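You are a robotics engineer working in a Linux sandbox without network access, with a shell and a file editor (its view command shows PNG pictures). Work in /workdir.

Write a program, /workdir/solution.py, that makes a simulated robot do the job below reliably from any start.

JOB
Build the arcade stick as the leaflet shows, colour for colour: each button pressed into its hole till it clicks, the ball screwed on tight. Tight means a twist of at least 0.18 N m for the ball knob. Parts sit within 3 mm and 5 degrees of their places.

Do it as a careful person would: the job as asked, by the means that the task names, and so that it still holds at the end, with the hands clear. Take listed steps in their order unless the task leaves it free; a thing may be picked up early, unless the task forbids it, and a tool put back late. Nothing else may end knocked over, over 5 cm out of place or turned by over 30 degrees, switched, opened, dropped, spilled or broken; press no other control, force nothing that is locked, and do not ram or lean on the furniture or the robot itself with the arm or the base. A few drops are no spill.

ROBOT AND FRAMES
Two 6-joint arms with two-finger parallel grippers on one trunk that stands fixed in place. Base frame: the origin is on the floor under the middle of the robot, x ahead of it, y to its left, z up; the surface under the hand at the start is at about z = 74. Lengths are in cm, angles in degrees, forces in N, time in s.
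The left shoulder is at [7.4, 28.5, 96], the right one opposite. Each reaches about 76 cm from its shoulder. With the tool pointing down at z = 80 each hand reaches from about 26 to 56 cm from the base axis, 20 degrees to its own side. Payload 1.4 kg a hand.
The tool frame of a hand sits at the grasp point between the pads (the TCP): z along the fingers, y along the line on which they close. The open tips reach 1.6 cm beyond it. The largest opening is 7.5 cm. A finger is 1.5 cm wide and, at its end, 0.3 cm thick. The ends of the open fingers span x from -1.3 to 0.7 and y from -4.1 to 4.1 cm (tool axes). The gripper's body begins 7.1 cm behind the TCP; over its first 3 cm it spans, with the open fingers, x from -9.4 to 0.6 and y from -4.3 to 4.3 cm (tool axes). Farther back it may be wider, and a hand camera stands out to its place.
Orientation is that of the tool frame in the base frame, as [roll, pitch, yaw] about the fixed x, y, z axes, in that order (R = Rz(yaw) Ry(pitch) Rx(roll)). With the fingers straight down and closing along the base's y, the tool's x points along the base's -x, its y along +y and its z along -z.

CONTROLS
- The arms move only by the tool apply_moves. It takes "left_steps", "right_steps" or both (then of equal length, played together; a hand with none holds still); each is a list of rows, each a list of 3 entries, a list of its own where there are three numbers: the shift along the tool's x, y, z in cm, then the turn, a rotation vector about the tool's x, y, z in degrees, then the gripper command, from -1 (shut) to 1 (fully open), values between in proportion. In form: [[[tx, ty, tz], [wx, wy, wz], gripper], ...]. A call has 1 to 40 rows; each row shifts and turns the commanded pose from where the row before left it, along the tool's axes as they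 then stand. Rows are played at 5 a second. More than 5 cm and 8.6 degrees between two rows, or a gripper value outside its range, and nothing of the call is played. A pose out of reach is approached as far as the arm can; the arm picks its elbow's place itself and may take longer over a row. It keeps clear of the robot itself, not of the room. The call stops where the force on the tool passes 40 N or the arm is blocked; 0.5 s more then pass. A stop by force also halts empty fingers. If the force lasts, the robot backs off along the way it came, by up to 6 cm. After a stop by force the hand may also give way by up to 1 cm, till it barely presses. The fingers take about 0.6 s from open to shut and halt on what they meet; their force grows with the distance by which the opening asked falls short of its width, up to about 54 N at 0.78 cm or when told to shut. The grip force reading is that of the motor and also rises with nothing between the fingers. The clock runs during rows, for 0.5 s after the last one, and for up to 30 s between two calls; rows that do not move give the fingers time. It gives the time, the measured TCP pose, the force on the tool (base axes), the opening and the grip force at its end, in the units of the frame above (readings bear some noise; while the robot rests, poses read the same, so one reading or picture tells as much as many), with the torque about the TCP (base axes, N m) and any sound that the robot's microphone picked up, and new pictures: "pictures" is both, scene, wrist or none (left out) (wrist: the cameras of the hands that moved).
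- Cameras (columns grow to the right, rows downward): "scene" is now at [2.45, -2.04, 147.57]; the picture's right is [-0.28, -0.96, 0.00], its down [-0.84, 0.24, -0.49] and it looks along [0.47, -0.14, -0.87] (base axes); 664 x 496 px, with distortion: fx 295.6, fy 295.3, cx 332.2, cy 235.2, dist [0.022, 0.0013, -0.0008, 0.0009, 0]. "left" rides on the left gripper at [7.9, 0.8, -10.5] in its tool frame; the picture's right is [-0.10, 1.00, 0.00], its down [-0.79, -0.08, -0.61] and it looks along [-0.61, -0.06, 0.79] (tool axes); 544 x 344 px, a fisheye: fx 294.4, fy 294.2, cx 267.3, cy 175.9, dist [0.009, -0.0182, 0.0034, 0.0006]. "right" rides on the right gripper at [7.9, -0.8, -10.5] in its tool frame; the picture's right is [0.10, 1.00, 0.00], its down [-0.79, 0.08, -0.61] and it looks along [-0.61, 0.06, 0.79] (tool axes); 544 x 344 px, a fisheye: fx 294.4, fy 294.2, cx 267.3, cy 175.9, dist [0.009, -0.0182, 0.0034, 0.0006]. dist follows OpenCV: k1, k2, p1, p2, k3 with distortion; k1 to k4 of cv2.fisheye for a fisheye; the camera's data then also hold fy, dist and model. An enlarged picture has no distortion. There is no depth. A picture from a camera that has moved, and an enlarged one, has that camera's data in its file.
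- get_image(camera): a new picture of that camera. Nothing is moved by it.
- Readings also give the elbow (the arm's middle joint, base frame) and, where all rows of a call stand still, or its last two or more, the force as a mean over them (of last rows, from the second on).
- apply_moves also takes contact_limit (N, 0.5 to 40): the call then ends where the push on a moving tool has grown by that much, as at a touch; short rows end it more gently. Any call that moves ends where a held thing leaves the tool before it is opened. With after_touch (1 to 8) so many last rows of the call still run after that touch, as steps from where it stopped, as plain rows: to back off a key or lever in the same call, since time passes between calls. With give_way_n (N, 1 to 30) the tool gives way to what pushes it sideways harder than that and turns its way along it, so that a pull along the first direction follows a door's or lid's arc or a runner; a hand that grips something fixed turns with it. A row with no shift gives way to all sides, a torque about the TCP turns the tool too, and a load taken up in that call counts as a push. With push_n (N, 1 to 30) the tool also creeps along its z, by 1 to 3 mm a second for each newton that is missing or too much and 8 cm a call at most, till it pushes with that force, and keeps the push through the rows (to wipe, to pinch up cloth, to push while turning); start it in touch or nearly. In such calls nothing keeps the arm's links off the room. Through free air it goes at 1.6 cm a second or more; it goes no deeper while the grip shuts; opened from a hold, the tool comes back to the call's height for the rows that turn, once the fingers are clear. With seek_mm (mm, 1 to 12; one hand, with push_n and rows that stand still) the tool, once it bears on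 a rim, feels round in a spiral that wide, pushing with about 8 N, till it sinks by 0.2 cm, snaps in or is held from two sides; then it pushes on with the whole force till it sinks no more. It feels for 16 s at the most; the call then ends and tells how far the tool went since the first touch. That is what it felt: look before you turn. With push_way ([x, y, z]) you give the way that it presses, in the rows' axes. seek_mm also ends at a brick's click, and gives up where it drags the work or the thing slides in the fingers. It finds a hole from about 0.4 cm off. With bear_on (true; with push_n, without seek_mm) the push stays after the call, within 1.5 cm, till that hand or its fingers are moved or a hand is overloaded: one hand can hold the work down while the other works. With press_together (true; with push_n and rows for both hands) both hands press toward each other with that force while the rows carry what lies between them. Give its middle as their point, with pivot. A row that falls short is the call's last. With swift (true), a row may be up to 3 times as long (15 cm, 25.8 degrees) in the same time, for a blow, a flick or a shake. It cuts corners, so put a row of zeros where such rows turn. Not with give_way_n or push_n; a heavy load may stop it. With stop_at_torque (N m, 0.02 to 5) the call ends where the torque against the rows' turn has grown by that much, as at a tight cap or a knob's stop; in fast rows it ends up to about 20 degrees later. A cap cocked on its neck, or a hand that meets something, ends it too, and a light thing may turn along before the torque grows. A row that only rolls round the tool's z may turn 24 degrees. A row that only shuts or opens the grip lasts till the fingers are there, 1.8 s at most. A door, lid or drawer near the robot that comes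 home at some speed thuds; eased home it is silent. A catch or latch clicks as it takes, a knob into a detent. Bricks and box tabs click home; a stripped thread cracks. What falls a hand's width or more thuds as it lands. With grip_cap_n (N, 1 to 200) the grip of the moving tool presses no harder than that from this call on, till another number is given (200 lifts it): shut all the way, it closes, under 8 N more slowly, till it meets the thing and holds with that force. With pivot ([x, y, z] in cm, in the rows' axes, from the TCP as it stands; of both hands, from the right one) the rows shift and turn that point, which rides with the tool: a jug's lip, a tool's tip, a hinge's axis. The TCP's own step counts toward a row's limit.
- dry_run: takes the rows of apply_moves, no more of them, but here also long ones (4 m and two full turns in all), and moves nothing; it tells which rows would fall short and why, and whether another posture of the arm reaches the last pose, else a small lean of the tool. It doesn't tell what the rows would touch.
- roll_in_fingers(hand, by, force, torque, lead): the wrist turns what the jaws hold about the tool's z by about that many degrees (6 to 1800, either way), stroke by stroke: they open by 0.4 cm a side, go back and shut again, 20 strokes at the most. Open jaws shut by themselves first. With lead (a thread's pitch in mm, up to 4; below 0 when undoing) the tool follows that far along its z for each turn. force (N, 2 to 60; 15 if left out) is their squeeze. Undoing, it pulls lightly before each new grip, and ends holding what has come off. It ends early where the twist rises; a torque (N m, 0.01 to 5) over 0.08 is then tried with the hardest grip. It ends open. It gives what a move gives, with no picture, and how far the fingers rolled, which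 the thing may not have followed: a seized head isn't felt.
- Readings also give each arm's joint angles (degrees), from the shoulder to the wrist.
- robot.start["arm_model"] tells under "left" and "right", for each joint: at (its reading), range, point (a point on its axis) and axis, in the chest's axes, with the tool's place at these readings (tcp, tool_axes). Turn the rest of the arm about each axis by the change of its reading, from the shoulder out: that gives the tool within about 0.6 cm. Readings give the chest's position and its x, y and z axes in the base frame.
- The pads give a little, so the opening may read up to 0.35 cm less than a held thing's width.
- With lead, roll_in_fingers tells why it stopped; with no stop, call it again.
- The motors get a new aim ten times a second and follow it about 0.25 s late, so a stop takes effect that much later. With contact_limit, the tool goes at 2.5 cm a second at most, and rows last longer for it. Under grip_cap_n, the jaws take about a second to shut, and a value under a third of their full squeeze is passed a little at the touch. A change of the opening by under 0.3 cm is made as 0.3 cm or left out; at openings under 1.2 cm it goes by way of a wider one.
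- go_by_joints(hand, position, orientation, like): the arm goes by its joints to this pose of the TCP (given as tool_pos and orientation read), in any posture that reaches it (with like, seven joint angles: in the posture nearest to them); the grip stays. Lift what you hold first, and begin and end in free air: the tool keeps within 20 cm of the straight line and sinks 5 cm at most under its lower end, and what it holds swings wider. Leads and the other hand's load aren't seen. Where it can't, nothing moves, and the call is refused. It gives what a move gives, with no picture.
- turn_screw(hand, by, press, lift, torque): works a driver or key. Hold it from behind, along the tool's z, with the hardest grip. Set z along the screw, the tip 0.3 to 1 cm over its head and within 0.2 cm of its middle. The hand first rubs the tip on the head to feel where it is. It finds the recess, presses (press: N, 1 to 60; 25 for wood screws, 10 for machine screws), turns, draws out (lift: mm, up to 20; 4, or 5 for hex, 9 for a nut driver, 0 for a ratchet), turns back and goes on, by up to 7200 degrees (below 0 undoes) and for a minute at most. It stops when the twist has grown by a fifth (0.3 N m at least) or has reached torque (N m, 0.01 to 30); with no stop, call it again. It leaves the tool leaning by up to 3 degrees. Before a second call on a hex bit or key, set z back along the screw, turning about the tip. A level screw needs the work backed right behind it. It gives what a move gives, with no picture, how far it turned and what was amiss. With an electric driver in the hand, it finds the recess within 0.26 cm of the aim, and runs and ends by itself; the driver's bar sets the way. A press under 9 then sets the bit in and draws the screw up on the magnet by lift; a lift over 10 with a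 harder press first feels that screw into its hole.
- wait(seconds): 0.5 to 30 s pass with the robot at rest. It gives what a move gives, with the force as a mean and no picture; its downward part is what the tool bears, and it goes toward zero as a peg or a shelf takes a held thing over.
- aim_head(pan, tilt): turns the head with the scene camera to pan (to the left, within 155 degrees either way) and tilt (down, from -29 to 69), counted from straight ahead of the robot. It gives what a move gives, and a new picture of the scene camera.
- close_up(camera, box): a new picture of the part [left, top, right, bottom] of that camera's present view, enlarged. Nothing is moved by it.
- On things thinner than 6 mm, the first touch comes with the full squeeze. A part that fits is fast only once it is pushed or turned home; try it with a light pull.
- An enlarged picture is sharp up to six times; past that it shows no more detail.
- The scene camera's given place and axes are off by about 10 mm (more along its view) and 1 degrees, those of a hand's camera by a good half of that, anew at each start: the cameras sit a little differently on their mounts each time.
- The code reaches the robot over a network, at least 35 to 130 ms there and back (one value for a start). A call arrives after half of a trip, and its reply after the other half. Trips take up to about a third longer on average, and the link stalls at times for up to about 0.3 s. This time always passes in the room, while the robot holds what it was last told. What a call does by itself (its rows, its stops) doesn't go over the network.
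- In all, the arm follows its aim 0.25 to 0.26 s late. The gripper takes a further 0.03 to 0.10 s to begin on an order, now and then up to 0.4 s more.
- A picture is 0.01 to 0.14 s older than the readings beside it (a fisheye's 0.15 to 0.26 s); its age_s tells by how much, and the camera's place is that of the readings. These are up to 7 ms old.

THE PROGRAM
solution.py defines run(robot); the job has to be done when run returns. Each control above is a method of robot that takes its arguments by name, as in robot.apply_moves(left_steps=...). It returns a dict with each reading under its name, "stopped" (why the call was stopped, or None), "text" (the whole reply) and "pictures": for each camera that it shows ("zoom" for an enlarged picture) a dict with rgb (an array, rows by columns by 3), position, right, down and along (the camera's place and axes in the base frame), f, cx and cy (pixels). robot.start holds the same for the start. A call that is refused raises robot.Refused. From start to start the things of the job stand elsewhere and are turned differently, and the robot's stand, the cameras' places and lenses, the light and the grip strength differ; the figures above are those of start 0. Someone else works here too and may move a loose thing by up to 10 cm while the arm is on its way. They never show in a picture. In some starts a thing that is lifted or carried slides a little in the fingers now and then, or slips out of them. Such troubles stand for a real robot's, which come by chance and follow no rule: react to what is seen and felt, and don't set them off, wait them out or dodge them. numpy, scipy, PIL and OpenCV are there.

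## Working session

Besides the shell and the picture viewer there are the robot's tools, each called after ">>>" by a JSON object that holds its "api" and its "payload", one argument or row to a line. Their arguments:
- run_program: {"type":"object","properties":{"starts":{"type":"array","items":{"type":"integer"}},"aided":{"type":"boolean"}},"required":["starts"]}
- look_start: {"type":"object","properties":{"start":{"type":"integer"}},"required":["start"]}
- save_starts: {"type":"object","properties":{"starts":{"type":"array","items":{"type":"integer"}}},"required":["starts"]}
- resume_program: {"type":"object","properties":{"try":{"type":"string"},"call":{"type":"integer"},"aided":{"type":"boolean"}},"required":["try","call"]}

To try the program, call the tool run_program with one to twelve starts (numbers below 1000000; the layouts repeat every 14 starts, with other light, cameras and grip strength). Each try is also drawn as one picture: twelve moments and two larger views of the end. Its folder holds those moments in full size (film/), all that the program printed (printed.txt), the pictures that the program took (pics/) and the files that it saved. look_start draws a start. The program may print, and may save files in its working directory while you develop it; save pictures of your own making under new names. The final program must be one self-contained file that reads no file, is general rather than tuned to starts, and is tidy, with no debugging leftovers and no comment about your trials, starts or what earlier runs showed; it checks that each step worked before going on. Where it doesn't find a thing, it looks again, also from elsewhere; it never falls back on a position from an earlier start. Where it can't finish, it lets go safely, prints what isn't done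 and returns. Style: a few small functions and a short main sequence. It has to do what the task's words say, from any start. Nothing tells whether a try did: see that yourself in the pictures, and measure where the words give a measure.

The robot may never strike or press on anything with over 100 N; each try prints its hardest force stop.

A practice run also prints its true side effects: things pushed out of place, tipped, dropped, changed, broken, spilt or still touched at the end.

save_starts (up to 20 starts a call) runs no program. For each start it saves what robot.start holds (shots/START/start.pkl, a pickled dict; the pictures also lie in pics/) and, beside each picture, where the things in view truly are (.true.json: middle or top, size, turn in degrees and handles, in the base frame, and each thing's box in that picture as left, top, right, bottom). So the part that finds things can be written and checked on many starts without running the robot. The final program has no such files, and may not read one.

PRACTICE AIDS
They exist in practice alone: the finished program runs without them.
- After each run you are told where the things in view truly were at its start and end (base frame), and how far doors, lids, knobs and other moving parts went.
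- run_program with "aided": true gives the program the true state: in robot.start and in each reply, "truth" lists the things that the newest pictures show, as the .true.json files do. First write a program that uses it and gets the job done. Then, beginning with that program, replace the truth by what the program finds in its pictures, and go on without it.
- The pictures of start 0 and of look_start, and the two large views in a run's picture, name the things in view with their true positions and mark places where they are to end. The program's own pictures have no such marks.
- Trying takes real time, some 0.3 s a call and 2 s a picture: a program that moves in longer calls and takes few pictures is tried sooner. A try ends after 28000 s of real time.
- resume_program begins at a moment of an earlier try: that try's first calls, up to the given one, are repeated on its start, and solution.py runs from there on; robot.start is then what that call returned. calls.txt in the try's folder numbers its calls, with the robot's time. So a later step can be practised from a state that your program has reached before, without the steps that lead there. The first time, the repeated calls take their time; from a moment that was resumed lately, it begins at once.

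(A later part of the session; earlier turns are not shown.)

>>> {"api": "run_program", "payload": {
  "starts": [22,23,16,17,20,26,15,18],
  "aided": true
}}

```text
start 22: the program ran to its end; ended at 1132 s after 696 calls; force stops 0; side effects: none; picture: runs/027_start22/film.png
truly, at the start (base frame, cm): arcade stick case middle [68.0, 8.0, 79.2], turned -90.0 degrees; shaft sleeve middle [38.4, 18.6, 75.3], turned -154.0 degrees; dust washer middle [61.2, 32.0, 75.8], turned -90.0 degrees; arcade button middle [45.6, -2.3, 75.4], turned 81.0 degrees; arcade button middle [54.7, 34.1, 76.3], turned 90.0 degrees; arcade button middle [46.2, 5.3, 75.4], turned 60.0 degrees; arcade button middle [56.3, 27.1, 76.3], turned 0.0 degrees; arcade button middle [46.9, -20.0, 75.4], turned 112.0 degrees; arcade button middle [41.6, 12.2, 75.4], turned 68.0 degrees; arcade button middle [46.8, 21.1, 75.4], turned 48.0 degrees; arcade button middle [46.9, -9.5, 75.4], turned 59.0 degrees; ball knob middle [56.5, -17.5, 76.6], turned 174.0 degrees; arcade stick work board middle [67.2, 8.0, 74.8], turned -90.0 degrees
truly, at the end (base frame, cm): arcade stick case middle [68.2, 8.0, 79.2], turned -90.0 degrees; shaft sleeve middle [68.3, 15.8, 81.2], turned -159.0 degrees; dust washer middle [68.3, 15.7, 80.0], turned -124.0 degrees; arcade button middle [45.6, -2.3, 75.4], turned 81.0 degrees; arcade button middle [54.9, 34.1, 76.3], turned 90.0 degrees; arcade button middle [46.2, 5.3, 75.4], turned 60.0 degrees; arcade button middle [56.5, 27.1, 76.3], turned 0.0 degrees; arcade button middle [46.9, -20.0, 75.4], turned 112.0 degrees; arcade button middle [41.6, 12.2, 75.4], turned 68.0 degrees; arcade button middle [70.2, -2.2, 79.3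], turned 26.0 degrees; arcade button middle [46.9, -9.5, 75.4], turned 59.0 degrees; ball knob middle [68.2, 15.8, 84.1], turned 178.0 degrees
done

start 23: the program ran to its end; ended at 432 s after 379 calls; force stops 0; side effects: none; picture: runs/027_start23/film.png
truly, at the start (base frame, cm): arcade stick case middle [68.2, 9.6, 79.2], turned -90.0 degrees; shaft sleeve middle [46.4, 8.6, 75.3], turned -119.0 degrees; dust washer middle [61.4, 33.6, 75.8], turned -90.0 degrees; arcade button middle [41.5, -10.4, 75.4], turned -82.0 degrees; arcade button middle [37.8, 26.2, 75.4], turned -25.0 degrees; arcade button middle [45.5, 3.9, 75.4], turned 93.0 degrees; arcade button middle [44.0, 13.5, 75.4], turned 172.0 degrees; arcade button middle [62.9, -17.3, 76.3], turned -154.0 degrees; arcade button middle [54.2, 12.7, 76.3], turned -90.0 degrees; arcade button middle [37.5, 10.6, 75.4], turned 129.0 degrees; arcade button middle [47.4, -6.6, 75.4], turned -49.0 degrees; ball knob middle [65.6, -10.2, 76.6], turned 26.0 degrees
truly, at the end (base frame, cm): arcade stick case middle [68.3, 9.6, 79.2], turned -90.0 degrees; shaft sleeve middle [68.3, 17.4, 81.2], turned -104.0 degrees; dust washer middle [61.5, 33.6, 75.8], turned -90.0 degrees; arcade button middle [41.5, -10.4, 75.4], turned -82.0 degrees; arcade button middle [37.8, 26.2, 75.4], turned -25.0 degrees; arcade button middle [45.5, 3.9, 75.4], turned 93.0 degrees; arcade button middle [70.4, -0.6, 79.3], turned 171.0 degrees; arcade button middle [63.0, -17.3, 76.3], turned -154.0 degrees; arcade button middle [54.3, 12.7, 76.3], turned -90.0 degrees; arcade button middle [37.5, 10.6, 75.4], turned 129.0 degrees; arcade button middle [47.4, -6.6, 75.4], turned -49.0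 degrees; ball knob middle [65.6, -10.2, 76.6], turned 26.0 degrees
Traceback (most recent call last):
  File "solution.py", line 1393, in run
    try: main(Spy(robot))
         ~~~~^^^^^^^^^^^^
  File "solution.py", line 1413, in main
    j.slip_on(SLEEVE,'blue');j.slip_on(WASHER,'orange');j.fit_ball('blue');print('done')
                             ~~~~~~~~~^^^^^^^^^^^^^^^^^
  File "solution.py", line 1259, in slip_on
    part = self.bring(shape, colour, STICK)
  File "solution.py", line 1325, in g
    r=f(*a,**k)
  File "solution.py", line 1242, in bring
    raise Trouble(f"the {colour} {shape.name} could not be fitted")
<run_path>.Trouble: the orange washer could not be fitted

start 16: the program ran to its end; ended at 1100 s after 653 calls; force stops 0; side effects: none; picture: runs/027_start16/film.png
truly, at the start (base frame, cm): arcade stick case middle [63.6, -0.6, 79.2], turned -89.0 degrees; shaft sleeve middle [43.1, 4.1, 75.3], turned -152.0 degrees; dust washer middle [56.6, 23.3, 75.8], turned -89.0 degrees; arcade button middle [63.6, -24.8, 76.3], turned -22.0 degrees; arcade button middle [37.3, 15.1, 75.4], turned 60.0 degrees; arcade button middle [39.4, -4.3, 75.4], turned 156.0 degrees; arcade button middle [35.9, 6.1, 75.4], turned -23.0 degrees; arcade button middle [55.5, -22.0, 76.3], turned -103.0 degrees; arcade button middle [49.6, 2.4, 76.3], turned -89.0 degrees; arcade button middle [42.9, 22.7, 75.4], turned 4.0 degrees; arcade button middle [49.6, -23.2, 76.3], turned 144.0 degrees; ball knob middle [35.9, -18.2, 75.7], turned -122.0 degrees; arcade stick work board middle [62.8, -0.6, 74.8], turned -89.0 degrees
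truly, at the end (base frame, cm): arcade stick case middle [63.8, -0.7, 79.2], turned -90.0 degrees; shaft sleeve middle [63.7, 7.1, 81.2], turned -133.0 degrees; dust washer middle [63.8, 7.0, 80.0], turned -96.0 degrees; arcade button middle [63.6, -24.9, 76.3], turned -22.0 degrees; arcade button middle [37.3, 15.1, 75.4], turned 60.0 degrees; arcade button middle [39.4, -4.3, 75.4], turned 156.0 degrees; arcade button middle [65.8, -10.8, 79.3], turned -60.0 degrees; arcade button middle [55.6, -22.1, 76.3], turned -103.0 degrees; arcade button middle [49.7, 2.3, 76.3], turned -90.0 degrees; arcade button middle [42.9, 22.7, 75.4], turned 4.0 degrees; arcade button middle [49.7, -23.2, 76.3], turned 144.0 degrees; ball knob middle [63.7, 7.1, 84.1], turned -127.0 degrees
done

start 17: the program ran to its end; ended at 552 s after 505 calls; force stops 0; side effects: none; picture: runs/027_start17/film.png
truly, at the start (base frame, cm): arcade stick case middle [63.0, -7.0, 79.2], turned -90.0 degrees; shaft sleeve middle [44.7, 18.7, 75.3], turned -141.0 degrees; dust washer middle [56.2, 17.0, 75.8], turned -90.0 degrees; arcade button middle [49.1, -34.2, 76.3], turned -96.0 degrees; arcade button middle [35.9, 0.1, 75.4], turned 76.0 degrees; arcade button middle [39.7, -11.6, 75.4], turned 86.0 degrees; arcade button middle [41.3, 12.6, 75.4], turned 153.0 degrees; arcade button middle [39.8, -33.9, 75.4], turned -25.0 degrees; arcade button middle [42.4, 1.1, 75.4], turned -50.0 degrees; arcade button middle [49.8, 19.8, 76.3], turned -93.0 degrees; arcade button middle [55.6, -37.2, 75.6], turned -11.0 degrees; ball knob middle [49.5, -27.0, 76.6], turned 176.0 degrees; arcade stick work board middle [62.2, -7.0, 74.8], turned -90.0 degrees
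truly, at the end (base frame, cm): arcade stick case middle [63.0, -7.0, 79.2], turned -90.0 degrees; shaft sleeve middle [63.1, 0.8, 81.2], turned -156.0 degrees; dust washer middle [63.1, 0.8, 80.0], turned -120.0 degrees; arcade button middle [49.1, -34.2, 76.3], turned -96.0 degrees; arcade button middle [35.9, 0.1, 75.4], turned 76.0 degrees; arcade button middle [39.7, -11.6, 75.4], turned 86.0 degrees; arcade button middle [65.0, -17.2, 79.3], turned 116.0 degrees; arcade button middle [39.8, -33.9, 75.4], turned -25.0 degrees; arcade button middle [42.4, 1.1, 75.4], turned -50.0 degrees; arcade button middle [49.8, 19.8, 76.3], turned -93.0 degrees; arcade button middle [55.6, -37.2, 75.6], turned -11.0 degrees; ball knob middle [63.0, 0.8, 84.7], turned -162.0 degrees; arcade stick work board middle [62.2, -7.0, 74.8], turned -90.0 degrees; arcade stick leaflet middle [90.3, -2.4, 87.3], turned -89.0 degrees; teal t-shirt middle [65.2, 37.0, 75.1], its own corners (two of the hem, then the upper outer ends) [[49.5, 32.4, 74.9], [49.5, 41.6, 75.0], [59.7, 47.0, 75.0], [59.7, 26.9, 75.0]], the middle of its top edge [46.9, 37.0, 74.2], 28% lying open
Traceback (most recent call last):
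  File "solution.py", line 1393, in run
    try: main(Spy(robot))
         ~~~~^^^^^^^^^^^^
  File "solution.py", line 1413, in main
    j.slip_on(SLEEVE,'blue');j.slip_on(WASHER,'orange');j.fit_ball('blue');print('done')
                                                        ~~~~~~~~~~^^^^^^^^
  File "solution.py", line 1265, in fit_ball
    screw(self.arms, self.bring(BALL, colour, STICK), self.posts)
    ~~~~~^^^^^^^^^^^^^^^^^^^^^^^^^^^^^^^^^^^^^^^^^^^^^^^^^^^^^^^^
  File "solution.py", line 1144, in screw
    find_part(arm, ball, 1.2)
    ~~~~~~~~~^^^^^^^^^^^^^^^^
  File "solution.py", line 984, in find_part
    raise Trouble(f"the {part} is not where it was")
<run_path>.Trouble: the blue ball is not where it was

start 20: the program ran to its end; ended at 1188 s after 771 calls; force stops 0; side effects: none; picture: runs/027_start20/film.png
truly, at the start (base frame, cm): arcade stick case middle [63.0, -2.0, 79.2], turned -90.0 degrees; shaft sleeve middle [50.6, -1.4, 76.2], turned 1.0 degrees; dust washer middle [56.2, 22.0, 75.8], turned -90.0 degrees; arcade button middle [37.8, -14.7, 75.4], turned -171.0 degrees; arcade button middle [30.0, 8.1, 75.4], turned -73.0 degrees; arcade button middle [49.0, -5.1, 76.3], turned -90.0 degrees; arcade button middle [48.1, 19.5, 76.3], turned -34.0 degrees; arcade button middle [40.3, -20.5, 75.4], turned -114.0 degrees; arcade button middle [42.3, 0.8, 75.4], turned -99.0 degrees; arcade button middle [35.5, 4.8, 75.4], turned 176.0 degrees; arcade button middle [49.3, -26.8, 76.3], turned -166.0 degrees; ball knob middle [56.4, -26.8, 76.6], turned 156.0 degrees; arcade stick work board middle [62.2, -2.0, 74.8], turned -90.0 degrees
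truly, at the end (base frame, cm): arcade stick case middle [63.1, -2.1, 79.2], turned -90.0 degrees; shaft sleeve middle [56.4, 22.0, 76.2], turned 89.0 degrees; dust washer middle [63.2, 5.5, 80.0], turned -113.0 degrees; arcade button middle [37.8, -14.7, 75.4], turned -171.0 degrees; arcade button middle [30.0, 8.1, 75.4], turned -73.0 degrees; arcade button middle [49.1, -5.2, 76.3], turned -90.0 degrees; arcade button middle [48.2, 19.5, 76.3], turned -34.0 degrees; arcade button middle [40.3, -20.5, 75.4], turned -114.0 degrees; arcade button middle [42.3, 0.8, 75.4], turned -99.0 degrees; arcade button middle [65.1, -12.2, 79.3], turned 139.0 degrees; arcade button middle [49.4, -26.8, 76.3], turned -166.0 degrees; ball knob middle [63.1, 5.7, 84.1], turned 165.0 degrees
done

start 26: the program ran to its end; ended at 1196 s after 876 calls; force stops 0; side effects: none; picture: runs/027_start26/film.png
truly, at the start (base frame, cm): arcade stick case middle [58.0, -2.0, 79.2], turned -90.0 degrees; shaft sleeve middle [36.7, 5.0, 75.3], turned -142.0 degrees; dust washer middle [51.2, 22.0, 75.8], turned -90.0 degrees; arcade button middle [50.4, -22.5, 76.3], turned 5.0 degrees; arcade button middle [44.0, 20.1, 76.3], turned -90.0 degrees; arcade button middle [36.3, -3.8, 75.4], turned -63.0 degrees; arcade button middle [37.1, 10.0, 75.4], turned -143.0 degrees; arcade button middle [51.7, -31.9, 75.6], turned -175.0 degrees; arcade button middle [44.0, 1.2, 76.3], turned -90.0 degrees; arcade button middle [31.4, 8.6, 75.4], turned 86.0 degrees; arcade button middle [41.6, -25.3, 76.3], turned 157.0 degrees; ball knob middle [39.9, -30.9, 75.7], turned -91.0 degrees; arcade stick work board middle [57.2, -2.0, 74.8], turned -90.0 degrees
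truly, at the end (base frame, cm): arcade stick case middle [58.1, -2.0, 79.2], turned -90.0 degrees; shaft sleeve middle [51.2, 22.1, 76.2], turned -92.0 degrees; dust washer middle [58.1, 5.7, 80.0], turned -99.0 degrees; arcade button middle [50.4, -22.5, 76.3], turned 5.0 degrees; arcade button middle [44.1, 20.0, 76.3], turned -90.0 degrees; arcade button middle [36.3, -3.8, 75.4], turned -63.0 degrees; arcade button middle [37.1, 10.0, 75.4], turned -143.0 degrees; arcade button middle [51.7, -31.9, 75.6], turned -175.0 degrees; arcade button middle [44.0, 1.1, 76.3], turned -90.0 degrees; arcade button middle [60.0, -12.2, 79.3], turned 50.0 degrees; arcade button middle [41.6, -25.3, 76.3], turned 157.0 degrees; ball knob middle [58.1, 5.8, 84.1], turned -63.0 degrees; teal t-shirt middle [60.2, 42.0, 75.1], its own corners (two of the hem, then the upper outer ends) [[44.4, 37.4, 74.8], [44.4, 46.7, 75.0], [54.7, 52.0, 75.0], [54.6, 31.9, 74.9]], the middle of its top edge [41.8, 42.0, 74.2], 28% lying open
done

start 15: the program ran to its end; ended at 1011 s after 695 calls; force stops 0; side effects: none; picture: runs/027_start15/film.png
truly, at the start (base frame, cm): arcade stick case middle [58.0, -7.0, 79.2], turned -90.0 degrees; shaft sleeve middle [26.9, 2.3, 75.3], turned -164.0 degrees; dust washer middle [51.2, 17.0, 75.8], turned -90.0 degrees; arcade button middle [35.7, -29.3, 75.4], turned 176.0 degrees; arcade button middle [44.0, 15.1, 76.3], turned -90.0 degrees; arcade button middle [33.6, -11.8, 75.4], turned 115.0 degrees; arcade button middle [34.6, -3.9, 75.4], turned -37.0 degrees; arcade button middle [42.5, -26.7, 76.3], turned -148.0 degrees; arcade button middle [29.2, 15.2, 75.4], turned 95.0 degrees; arcade button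 middle [35.2, 4.2, 75.4], turned 62.0 degrees; arcade button middle [36.4, -21.6, 75.4], turned 81.0 degrees; ball knob middle [41.0, -39.5, 75.7], turned 51.0 degrees; arcade stick work board middle [57.2, -7.0, 74.8], turned -90.0 degrees
truly, at the end (base frame, cm): arcade stick case middle [58.1, -7.1, 79.2], turned -90.0 degrees; shaft sleeve middle [51.5, 17.0, 76.2], turned -88.0 degrees; dust washer middle [57.8, 0.8, 80.0], turned -112.0 degrees; arcade button middle [35.7, -29.3, 75.4], turned 176.0 degrees; arcade button middle [44.1, 15.0, 76.3], turned -90.0 degrees; arcade button middle [33.6, -11.8, 75.4], turned 115.0 degrees; arcade button middle [34.6, -3.9, 75.4], turned -37.0 degrees; arcade button middle [42.5, -26.7, 76.3], turned -148.0 degrees; arcade button middle [29.2, 15.2, 75.4], turned 95.0 degrees; arcade button middle [60.1, -17.2, 79.3], turned 33.0 degrees; arcade button middle [36.4, -21.6, 75.4], turned 81.0 degrees; ball knob middle [58.1, 0.7, 84.1], turned 96.0 degrees; arcade stick work board middle [57.3, -7.0, 74.8], turned -90.0 degrees; arcade stick leaflet middle [86.0, -5.1, 87.3], turned -91.0 degrees; teal t-shirt middle [60.2, 37.0, 75.1], its own corners (two of the hem, then the upper outer ends) [[44.5, 32.4, 74.9], [44.5, 41.6, 75.0], [54.7, 47.0, 75.0], [54.7, 26.9, 75.0]], the middle of its top edge [41.9, 37.0, 74.2], 28% lying open
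Traceback (most recent call last):
  File "solution.py", line 1393, in run
    try: main(Spy(robot))
         ~~~~^^^^^^^^^^^^
  File "solution.py", line 1413, in main
    j.slip_on(SLEEVE,'blue');j.slip_on(WASHER,'orange');j.fit_ball('blue');print('done')
                                                        ~~~~~~~~~~^^^^^^^^
  File "solution.py", line 1265, in fit_ball
    screw(self.arms, self.bring(BALL, colour, STICK), self.posts)
    ~~~~~^^^^^^^^^^^^^^^^^^^^^^^^^^^^^^^^^^^^^^^^^^^^^^^^^^^^^^^^
  File "solution.py", line 1153, in screw
    arm.play(arm.joints(shifted(tools[1:], -0.5 * UP)) + slack, pace=4)
    ~~~~~~~~^^^^^^^^^^^^^^^^^^^^^^^^^^^^^^^^^^^^^^^^^^^^^^^^^^^^^^^^^^^
  File "solution.py", line 1325, in g
    r=f(*a,**k)
  File "solution.py", line 431, in play
    raise Trouble(f"the {self.side} arm was stopped ({why})")
<run_path>.Trouble: the left arm was stopped (stopped in row 16 (left hand): the held thing left the tool; the commanded pose is now the measured one)

start 18: the program ran to its end; ended at 607 s after 424 calls; force stops 0; side effects: none; picture: runs/027_start18/film.png
truly, at the start (base frame, cm): arcade stick case middle [58.0, -7.0, 79.2], turned -90.0 degrees; shaft sleeve middle [39.9, 18.6, 74.7], turned 90.0 degrees; dust washer middle [51.2, 17.0, 75.8], turned -90.0 degrees; arcade button middle [32.2, -18.6, 75.4], turned 30.0 degrees; arcade button middle [45.4, 18.0, 76.3], turned -14.0 degrees; arcade button middle [32.4, -5.4, 75.4], turned -102.0 degrees; arcade button middle [35.1, -11.7, 75.4], turned 171.0 degrees; arcade button middle [37.5, -27.8, 75.4], turned -28.0 degrees; arcade button middle [36.5, 4.0, 75.4], turned 122.0 degrees; arcade button middle [35.9, 16.1, 75.4], turned 140.0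 degrees; arcade button middle [44.8, -29.7, 76.3], turned 55.0 degrees; ball knob middle [56.0, -31.0, 76.6], turned -121.0 degrees; arcade stick work board middle [57.2, -7.0, 74.8], turned -90.0 degrees
truly, at the end (base frame, cm): arcade stick case middle [58.0, -7.0, 79.2], turned -90.0 degrees; shaft sleeve middle [58.0, 0.8, 81.2], turned -145.0 degrees; dust washer middle [51.2, 17.0, 75.8], turned -90.0 degrees; arcade button middle [32.2, -18.6, 75.4], turned 30.0 degrees; arcade button middle [45.4, 18.0, 76.3], turned -14.0 degrees; arcade button middle [32.4, -5.4, 75.4], turned -102.0 degrees; arcade button middle [35.1, -11.7, 75.4], turned 171.0 degrees; arcade button middle [37.5, -27.8, 75.4], turned -28.0 degrees; arcade button middle [36.5, 4.0, 75.4], turned 122.0 degrees; arcade button middle [60.0, -17.1, 79.3], turned 103.0 degrees; arcade button middle [44.8, -29.7, 76.3], turned 55.0 degrees; ball knob middle [56.0, -31.0, 76.6], turned -121.0 degrees; teal t-shirt middle [60.2, 37.0, 75.1], its own corners (two of the hem, then the upper outer ends) [[44.5, 32.4, 74.9], [44.5, 41.6, 75.0], [54.7, 47.0, 75.0], [54.7, 26.9, 75.0]], the middle of its top edge [41.9, 37.0, 74.2], 28% lying open; arcade stick work board middle [57.2, -7.0, 74.8], turned -90.0 degrees; arcade stick leaflet middle [85.5, -7.0, 87.3], turned -90.0 degrees
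Traceback (most recent call last):
  File "solution.py", line 1393, in run
    try: main(Spy(robot))
         ~~~~^^^^^^^^^^^^
  File "solution.py", line 1413, in main
    j.slip_on(SLEEVE,'blue');j.slip_on(WASHER,'orange');j.fit_ball('blue');print('done')
                             ~~~~~~~~~^^^^^^^^^^^^^^^^^
  File "solution.py", line 1259, in slip_on
    part = self.bring(shape, colour, STICK)
  File "solution.py", line 1325, in g
    r=f(*a,**k)
  File "solution.py", line 1242, in bring
    raise Trouble(f"the {colour} {shape.name} could not be fitted")
<run_path>.Trouble: the orange washer could not be fitted
```

```bash
cd /workdir; ls; ls dev; wc -l dev/m*.py; ls runs | tail -20
```

```text
__pycache__
dev
dev_bak1
dev_bak2
dev_bak3
pics
runs
shots
solution.py
start0
W.pkl
ba.py
body.py
cal.pkl
core.py
dbg.py
dry.py
e10.py
e11.py
e12.py
e13.py
e14.py
e15.py
e16.py
e17.py
e18.py
e19.py
e8.py
e9.py
ed.py
ex.py
exp1.py
f1.py
f1p.py
f1q.py
f2.py
fitcal.py
fitcal2.py
fitprof.py
fitprof2.py
fitprof3.py
fitprof4.py
fp.py
fric.py
full.py
ik.py
kin.py
kv.py
lay.py
ld.py
lib0.py
lib1.py
m1_geom.py
m2_view.py
m3_arm.py
m4_shape.py
m5_scene.py
m6_plan.py
m7_hand.py
m8_job.py
mk.sh
mont.py
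old_m3_arm.txt
old_m7.txt
ov.py
plot.py
prof.py
sc1.py
sc2.py
t1.py
t2.py
t3.py
t5.py
t6.py
tips.py
tips2.py
tips3.py
tips4.py
tp.py
tp2.py
trk.py
vis0.py
   83 dev/m1_geom.py
  188 dev/m2_view.py
  223 dev/m3_arm.py
  188 dev/m4_shape.py
  147 dev/m5_scene.py
  101 dev/m6_plan.py
  230 dev/m7_hand.py
  124 dev/m8_job.py
   13 dev/mont.py
 1297 total
021_start5
022_start0
022_start4
022_start5
022_start8
023_start5
024_start8
025_start0
025_start4
025_start8
025_start9
026_start9
027_start15
027_start16
027_start17
027_start18
027_start20
027_start22
027_start23
027_start26
```

```bash
cd /workdir/dev; cat m1_geom.py m2_view.py
```

```text
"""Builds the arcade stick that the leaflet shows.

All places are in the case's frame: the origin is the middle of its top panel,
x points to its back, y to its left, z up. Lengths are in cm, angles in degrees.
"""
import functools
import itertools

import cv2
import numpy as np
from scipy.optimize import least_squares
from scipy.spatial.transform import Rotation

UP = np.array([0.0, 0.0, 1.0])


class Trouble(Exception):
    """A step did not work out."""


# ---------------------------------------------------------------- geometry

def pose(p=(0, 0, 0), R=np.eye(3)):
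    T = np.zeros(np.broadcast_shapes(np.shape(p)[:-1], np.shape(R)[:-2]) + (4, 4))
    T[..., :3, :3], T[..., :3, 3], T[..., 3, 3] = R, p, 1
    return T


def inv(T):
    return pose(-T[:3, :3].T @ T[:3, 3], T[:3, :3].T)


def apply(T, points):
    """The points, moved by a pose or by each of a list of poses."""
    return np.asarray(points, float) @ T[..., :3, :3].swapaxes(-1, -2) + (T[:3, 3] if T.ndim == 2 else T[:, None, :3, 3])


def turn(vector):
    return Rotation.from_rotvec(np.reshape(vector, (-1, 3)), degrees=True).as_matrix().reshape(np.shape(vector) + (3,))


def to_pose(x):
    """The pose for a shift and a rotation vector."""
    return pose(x[:3], turn(x[3:]))


def to_vector(T):
    return np.r_[T[:3, 3], Rotation.from_matrix(T[:3, :3]).as_rotvec(degrees=True)]


def shifted(T, shift):
    return pose(shift) @ T


def unit(v):
    v = np.asarray(v, float)
    return v / (np.linalg.norm(v, axis=-1, keepdims=True) + 1e-12)


def level(heading):
    """The level unit vector with this heading."""
    return np.array([np.cos(np.radians(heading)), np.sin(np.radians(heading)), 0.0])


def heading_of(v):
    return np.degrees(np.arctan2(v[1], v[0]))


def angle(a, b):
    return np.degrees(np.arccos(np.clip(unit(a) @ unit(b), -1, 1)))


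def tool_pose(point, heading, lean, depth=0.0):
    """Fingers closing level and leaning toward the heading, the point `depth` beyond the TCP."""
    R = turn(UP * heading) @ turn([0, -lean, 0]) @ np.diag([-1.0, 1.0, -1.0])
    return pose(point - depth * R[:, 2], R)


def soft(r):
    """Residuals reshaped so that far-off ones count for little."""
    return np.sign(r) * np.sqrt(np.log1p(r * r))


# ---------------------------------------------------------------- pictures

def camera_pose(picture):
    axes = np.array([picture[k] for k in ("right", "down", "along")]).T
    return pose(picture["position"], Rotation.from_matrix(axes).as_matrix())


class View:
    """An enlarged picture. `T` is the camera's place in the case's frame."""

    def __init__(self, picture):
        self.rgb = picture["rgb"].astype(np.float32)
        self.f, self.centre = picture["f"], np.array([picture["cx"], picture["cy"]])
        self.size = np.array(self.rgb.shape[1::-1])
        self.T = camera_pose(picture)
        self.jaws = None  # the tool's pose and opening, if it holds something

    def flatten(self, local):
        return local[..., :2] / np.maximum(local[..., 2:], 0.5) * self.f + self.centre

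    def pixel(self, points, T=None):
        return self.flatten(apply(inv(self.T if T is None else T), points))

    def rays(self, uv):
        uv = np.asarray(uv, float)
        return np.concatenate([(uv - self.centre) / self.f, np.ones(uv.shape[:-1] + (1,))], -1)

    def on_plane(self, uv, z):
        d = self.rays(uv) @ self.T[:3, :3].T
        return self.T[:3, 3] + d * (z - self.T[2, 3]) / np.minimum(d[..., 2:], -1e-6)

    def inside(self, uv, margin=2):
        return ((uv > margin) & (uv < self.size - 1 - margin)).all(-1)

    def shows(self, points):
        """Which of these points lie neither in the case nor against a finger."""
        shown = (points[:, 2] > -0.15) | (abs(points[:, :2]) > CASE_HALF).any(1)
        if self.jaws:
            x, y, z = apply(inv(self.jaws[0]), points).T
            shown &= (abs(y) < self.jaws[1] / 2 - 0.1) | (x > 0.9) | (z > 1.9)
        return shown


def sample(image, uv):
    """The image's values at these pixels."""
    flat = uv.reshape(-1, 2).astype(np.float32)
    grid = np.resize(flat, (len(flat) // 1000 + 1, 1000, 2))
    values = cv2.remap(image, grid, None, cv2.INTER_LINEAR, borderMode=cv2.BORDER_REPLICATE)
    return values.reshape((-1,) + image.shape[2:])[:len(flat)].reshape(uv.shape[:-1] + image.shape[2:])


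def blur(image, sigma):
    return cv2.GaussianBlur(image, (0, 0), sigma)


def enlarge(robot, camera, lens, local, half_angle):
    """A close-up about a point given in the camera's axes."""
    height, width = lens["rgb"].shape[:2]
    spread = np.arctan2(np.hypot(*local[:2]), local[2])
    radius = spread if lens["model"] == "fisheye" else np.tan(spread)
    middle = unit(local[:2]) * radius * lens["f"] + [lens["cx"], lens["cy"]]
    half = np.radians(half_angle) * lens["f"] * np.array([1, 1 if lens["model"] == "fisheye" else 0.75])
    half = np.minimum(half, [width / 2, height / 2])
    middle = np.clip(middle, half, [width, height] - half)
    box = [int(v) for v in np.r_[middle - half, middle + half]]
    return View(robot.close_up(camera=camera, box=box)["pictures"]["zoom"])


# ---------------------------------------------------------------- the case

HOLES = np.array([(1.6, 0.8, 0), (2.8, -2.85, 0), (2.8, -6.5, 0), (2.0, -10.15, 0),
                  (-2.3, 1.4, 0), (-1.1, -2.25, 0), (-1.1, -5.9, 0), (-1.9, -9.55, 0)])
STICK = np.array([0.0, 7.8, 0.0])
CASE_HALF = np.array([9.0, 13.5])
STRIPES = ((-5.42, (255, 150, 90)), (-5.96, (255, 235, 90)), (-6.5, (100, 215, 205)))
HOLE_RING, STICK_RING = 1.75, 3.17
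TABLE_Z, BOARD_Z = -6.0, -5.1


def panel_colours(points, filled=0):
    """What the top panel looks like at these points, and which of them lie on it, off the filled holes."""
    x, y = points[..., 0], points[..., 1]
    colours = np.empty(x.shape + (3,), np.float32)
    colours[:] = (85, 90, 120)
    for middle, colour in STRIPES:
        colours[abs(x - middle) < 0.18] = colour
    colours[abs(y) > 12.3] = (130, 95, 75)
    holes = np.array([np.hypot(x - a, y - b) for a, b, _ in HOLES])
    hole, stick = holes.min(0), np.hypot(x - STICK[0], y - STICK[1])
    colours[hole < 1.5], colours[stick < 1.1] = 10, 60
    colours[(abs(hole - HOLE_RING) < 0.06) | (abs(stick - STICK_RING) < 0.06)] = 235
    return colours, (abs(x) < CASE_HALF[0]) & (abs(y) < CASE_HALF[1]) & (holes[:filled] > 2.4).all(0)


def panel_marks():
    """Points on the white rings (kind 0) and the yellow stripe (kind 1), with their normals."""
    marks = []
    for middle, radius, count in [(h, HOLE_RING, 48) for h in HOLES] + [(STICK, STICK_RING, 80)]:
        for a in np.arange(count) * 360 / count:
            marks.append((middle + radius * level(a), level(a), 0))
    marks += [((STRIPES[1][0], y, 0), level(0), 1) for y in np.arange(-12, 12, 0.2)]
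    return tuple(np.array(column) for column in zip(*marks))


MARKS = panel_marks()


def swing_to_panel(view, span, filled=0):
    """Turns the view's camera, by up to `span`, to where the panel's colours match best."""
    grid = np.stack(np.meshgrid(np.arange(0, view.size[0], 2.0), np.arange(0, view.size[1], 2.0)), -1)
    colours, mask = panel_colours(view.on_plane(grid, 0), filled)
    sigma = view.f * np.radians(0.6)
    cover = blur(mask.astype(np.float32), sigma / 2)
    colours = blur(colours * mask[..., None], sigma / 2) / np.maximum(cover, 1e-3)[..., None]
    chosen = np.random.default_rng(0).permutation(np.flatnonzero(cover > 0.8))[:1000]
    if len(chosen) < 50:
        return
    rays, colours = view.rays(grid).reshape(-1, 3)[chosen], colours.reshape(-1, 3)[chosen]
    steps = np.arange(-span, span + 0.1, 0.75)
    turns = turn(list(itertools.product(steps, steps, (-5, -2.5, 0, 2.5, 5) if span > 6 else (0,))))
    uv = view.flatten(rays @ turns.transpose(0, 2, 1))
    seen = view.inside(uv).astype(np.float32)[..., None]
    count = seen.sum(1, keepdims=True) + 1
    a, b = ((c - (c * seen).sum(1, keepdims=True) / count) * seen
            for c in (sample(blur(view.rgb, sigma), uv), colours))
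    match = (a * b).sum((1, 2)) / np.sqrt((a * a).sum((1, 2)) * (b * b).sum((1, 2)) + 1)
    view.T = view.T @ pose(R=turns[np.argmax(match * np.sqrt(count.ravel()))].T)


def mark_maps(view):
    """How white and how yellow each pixel is."""
    red, green, blue = np.moveaxis(view.rgb, 2, 0)
    return blur(np.dstack([view.rgb.min(2), np.minimum(red, green) - blue]), 0.8)


def slide_to_panel(view, span):
    """Shifts the view's camera, by up to `span`, to where most marks lie on bright lines."""
    maps = mark_maps(view)
    lines = np.dstack([cv2.morphologyEx(maps[..., k], cv2.MORPH_TOPHAT, np.ones((size, size)))
                       for k, size in enumerate((7, 25))])
    lines = blur(np.clip(lines - 8, 0, 25), 1.5)
    points, _, kinds = (column[::3] for column in MARKS)
    shifts = np.array(list(itertools.product(np.arange(-span, span + 0.01, 0.12), repeat=3)))
    uv = view.pixel(points - shifts[:, None])
    score = (sample(lines, uv)[:, np.arange(len(kinds)), kinds] * view.inside(uv)).sum(1)
    view.T = shifted(view.T, shifts[score.argmax()])


def find_marks(view, maps, T, reach):
    """Looks across each mark, `reach` pixels either way, for its bright line."""
    points, normals, kinds = MARKS
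    each = np.arange(len(points))
    uv = view.pixel(points, T)
    across = unit((view.pixel(points + 0.02 * np.cross(normals, UP), T) - uv)[:, ::-1] * [1, -1])
    scale = abs(((view.pixel(points + 0.02 * normals, T) - uv) * across).sum(1)) / 0.02
    side = (np.maximum(scale * np.where(kinds, 0.27, 0.13), 2.0)[:, None] * across)[:, None]
    steps = np.linspace(-1, 1, 29)
    line = uv[:, None] + reach * steps[:, None] * across[:, None]
    middle, left, right = (sample(maps, line + s)[each, :, kinds] for s in (0, -side, side))
    ridge = middle - np.maximum(left, right)
    best = (ridge * (1 - 0.4 * steps ** 2)).argmax(1)
    found = line[each, best]
    profile = sample(maps, found[:, None] + 1.15 * steps[:, None] * side)[each, :, kinds]
    floor = 0.65 * profile[:, [0, -1]].max(1) + 0.35 * profile.max(1)
    weight = np.maximum(profile - floor[:, None], 0) + 1e-6
    found = found + 1.15 * (weight @ steps / weight.sum(1))[:, None] * side[:, 0]
    good = (ridge[each, best] > 12) & (best % 28 > 0) & view.inside(uv, 4) & (apply(inv(T), points)[:, 2] > 1.5)
    return points[good], found[good], across[good]


def fit_panel(view, doubt=(1.0, 3.0), reaches=(14, 9, 5, 3, 2.5)):
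    """Moves the view's camera till the panel's marks fit; tells how many of them do."""
    maps, x = mark_maps(view), np.zeros(6)
    for reach in reaches:
        points, found, across = find_marks(view, maps, view.T @ to_pose(x), reach)
        if len(points) < 20:
            return 0

        def misses(x):
            return ((view.pixel(points, view.T @ to_pose(x)) - found) * across).sum(1)

        x = least_squares(lambda x: np.r_[soft(misses(x) / (0.08 * reach + 0.1)), x / np.repeat(doubt, 3)],
                          x, max_nfev=12).x
    fitting = int((abs(misses(x)) < 0.7).sum())
    view.T = view.T @ to_pose(x)
    return fitting
```

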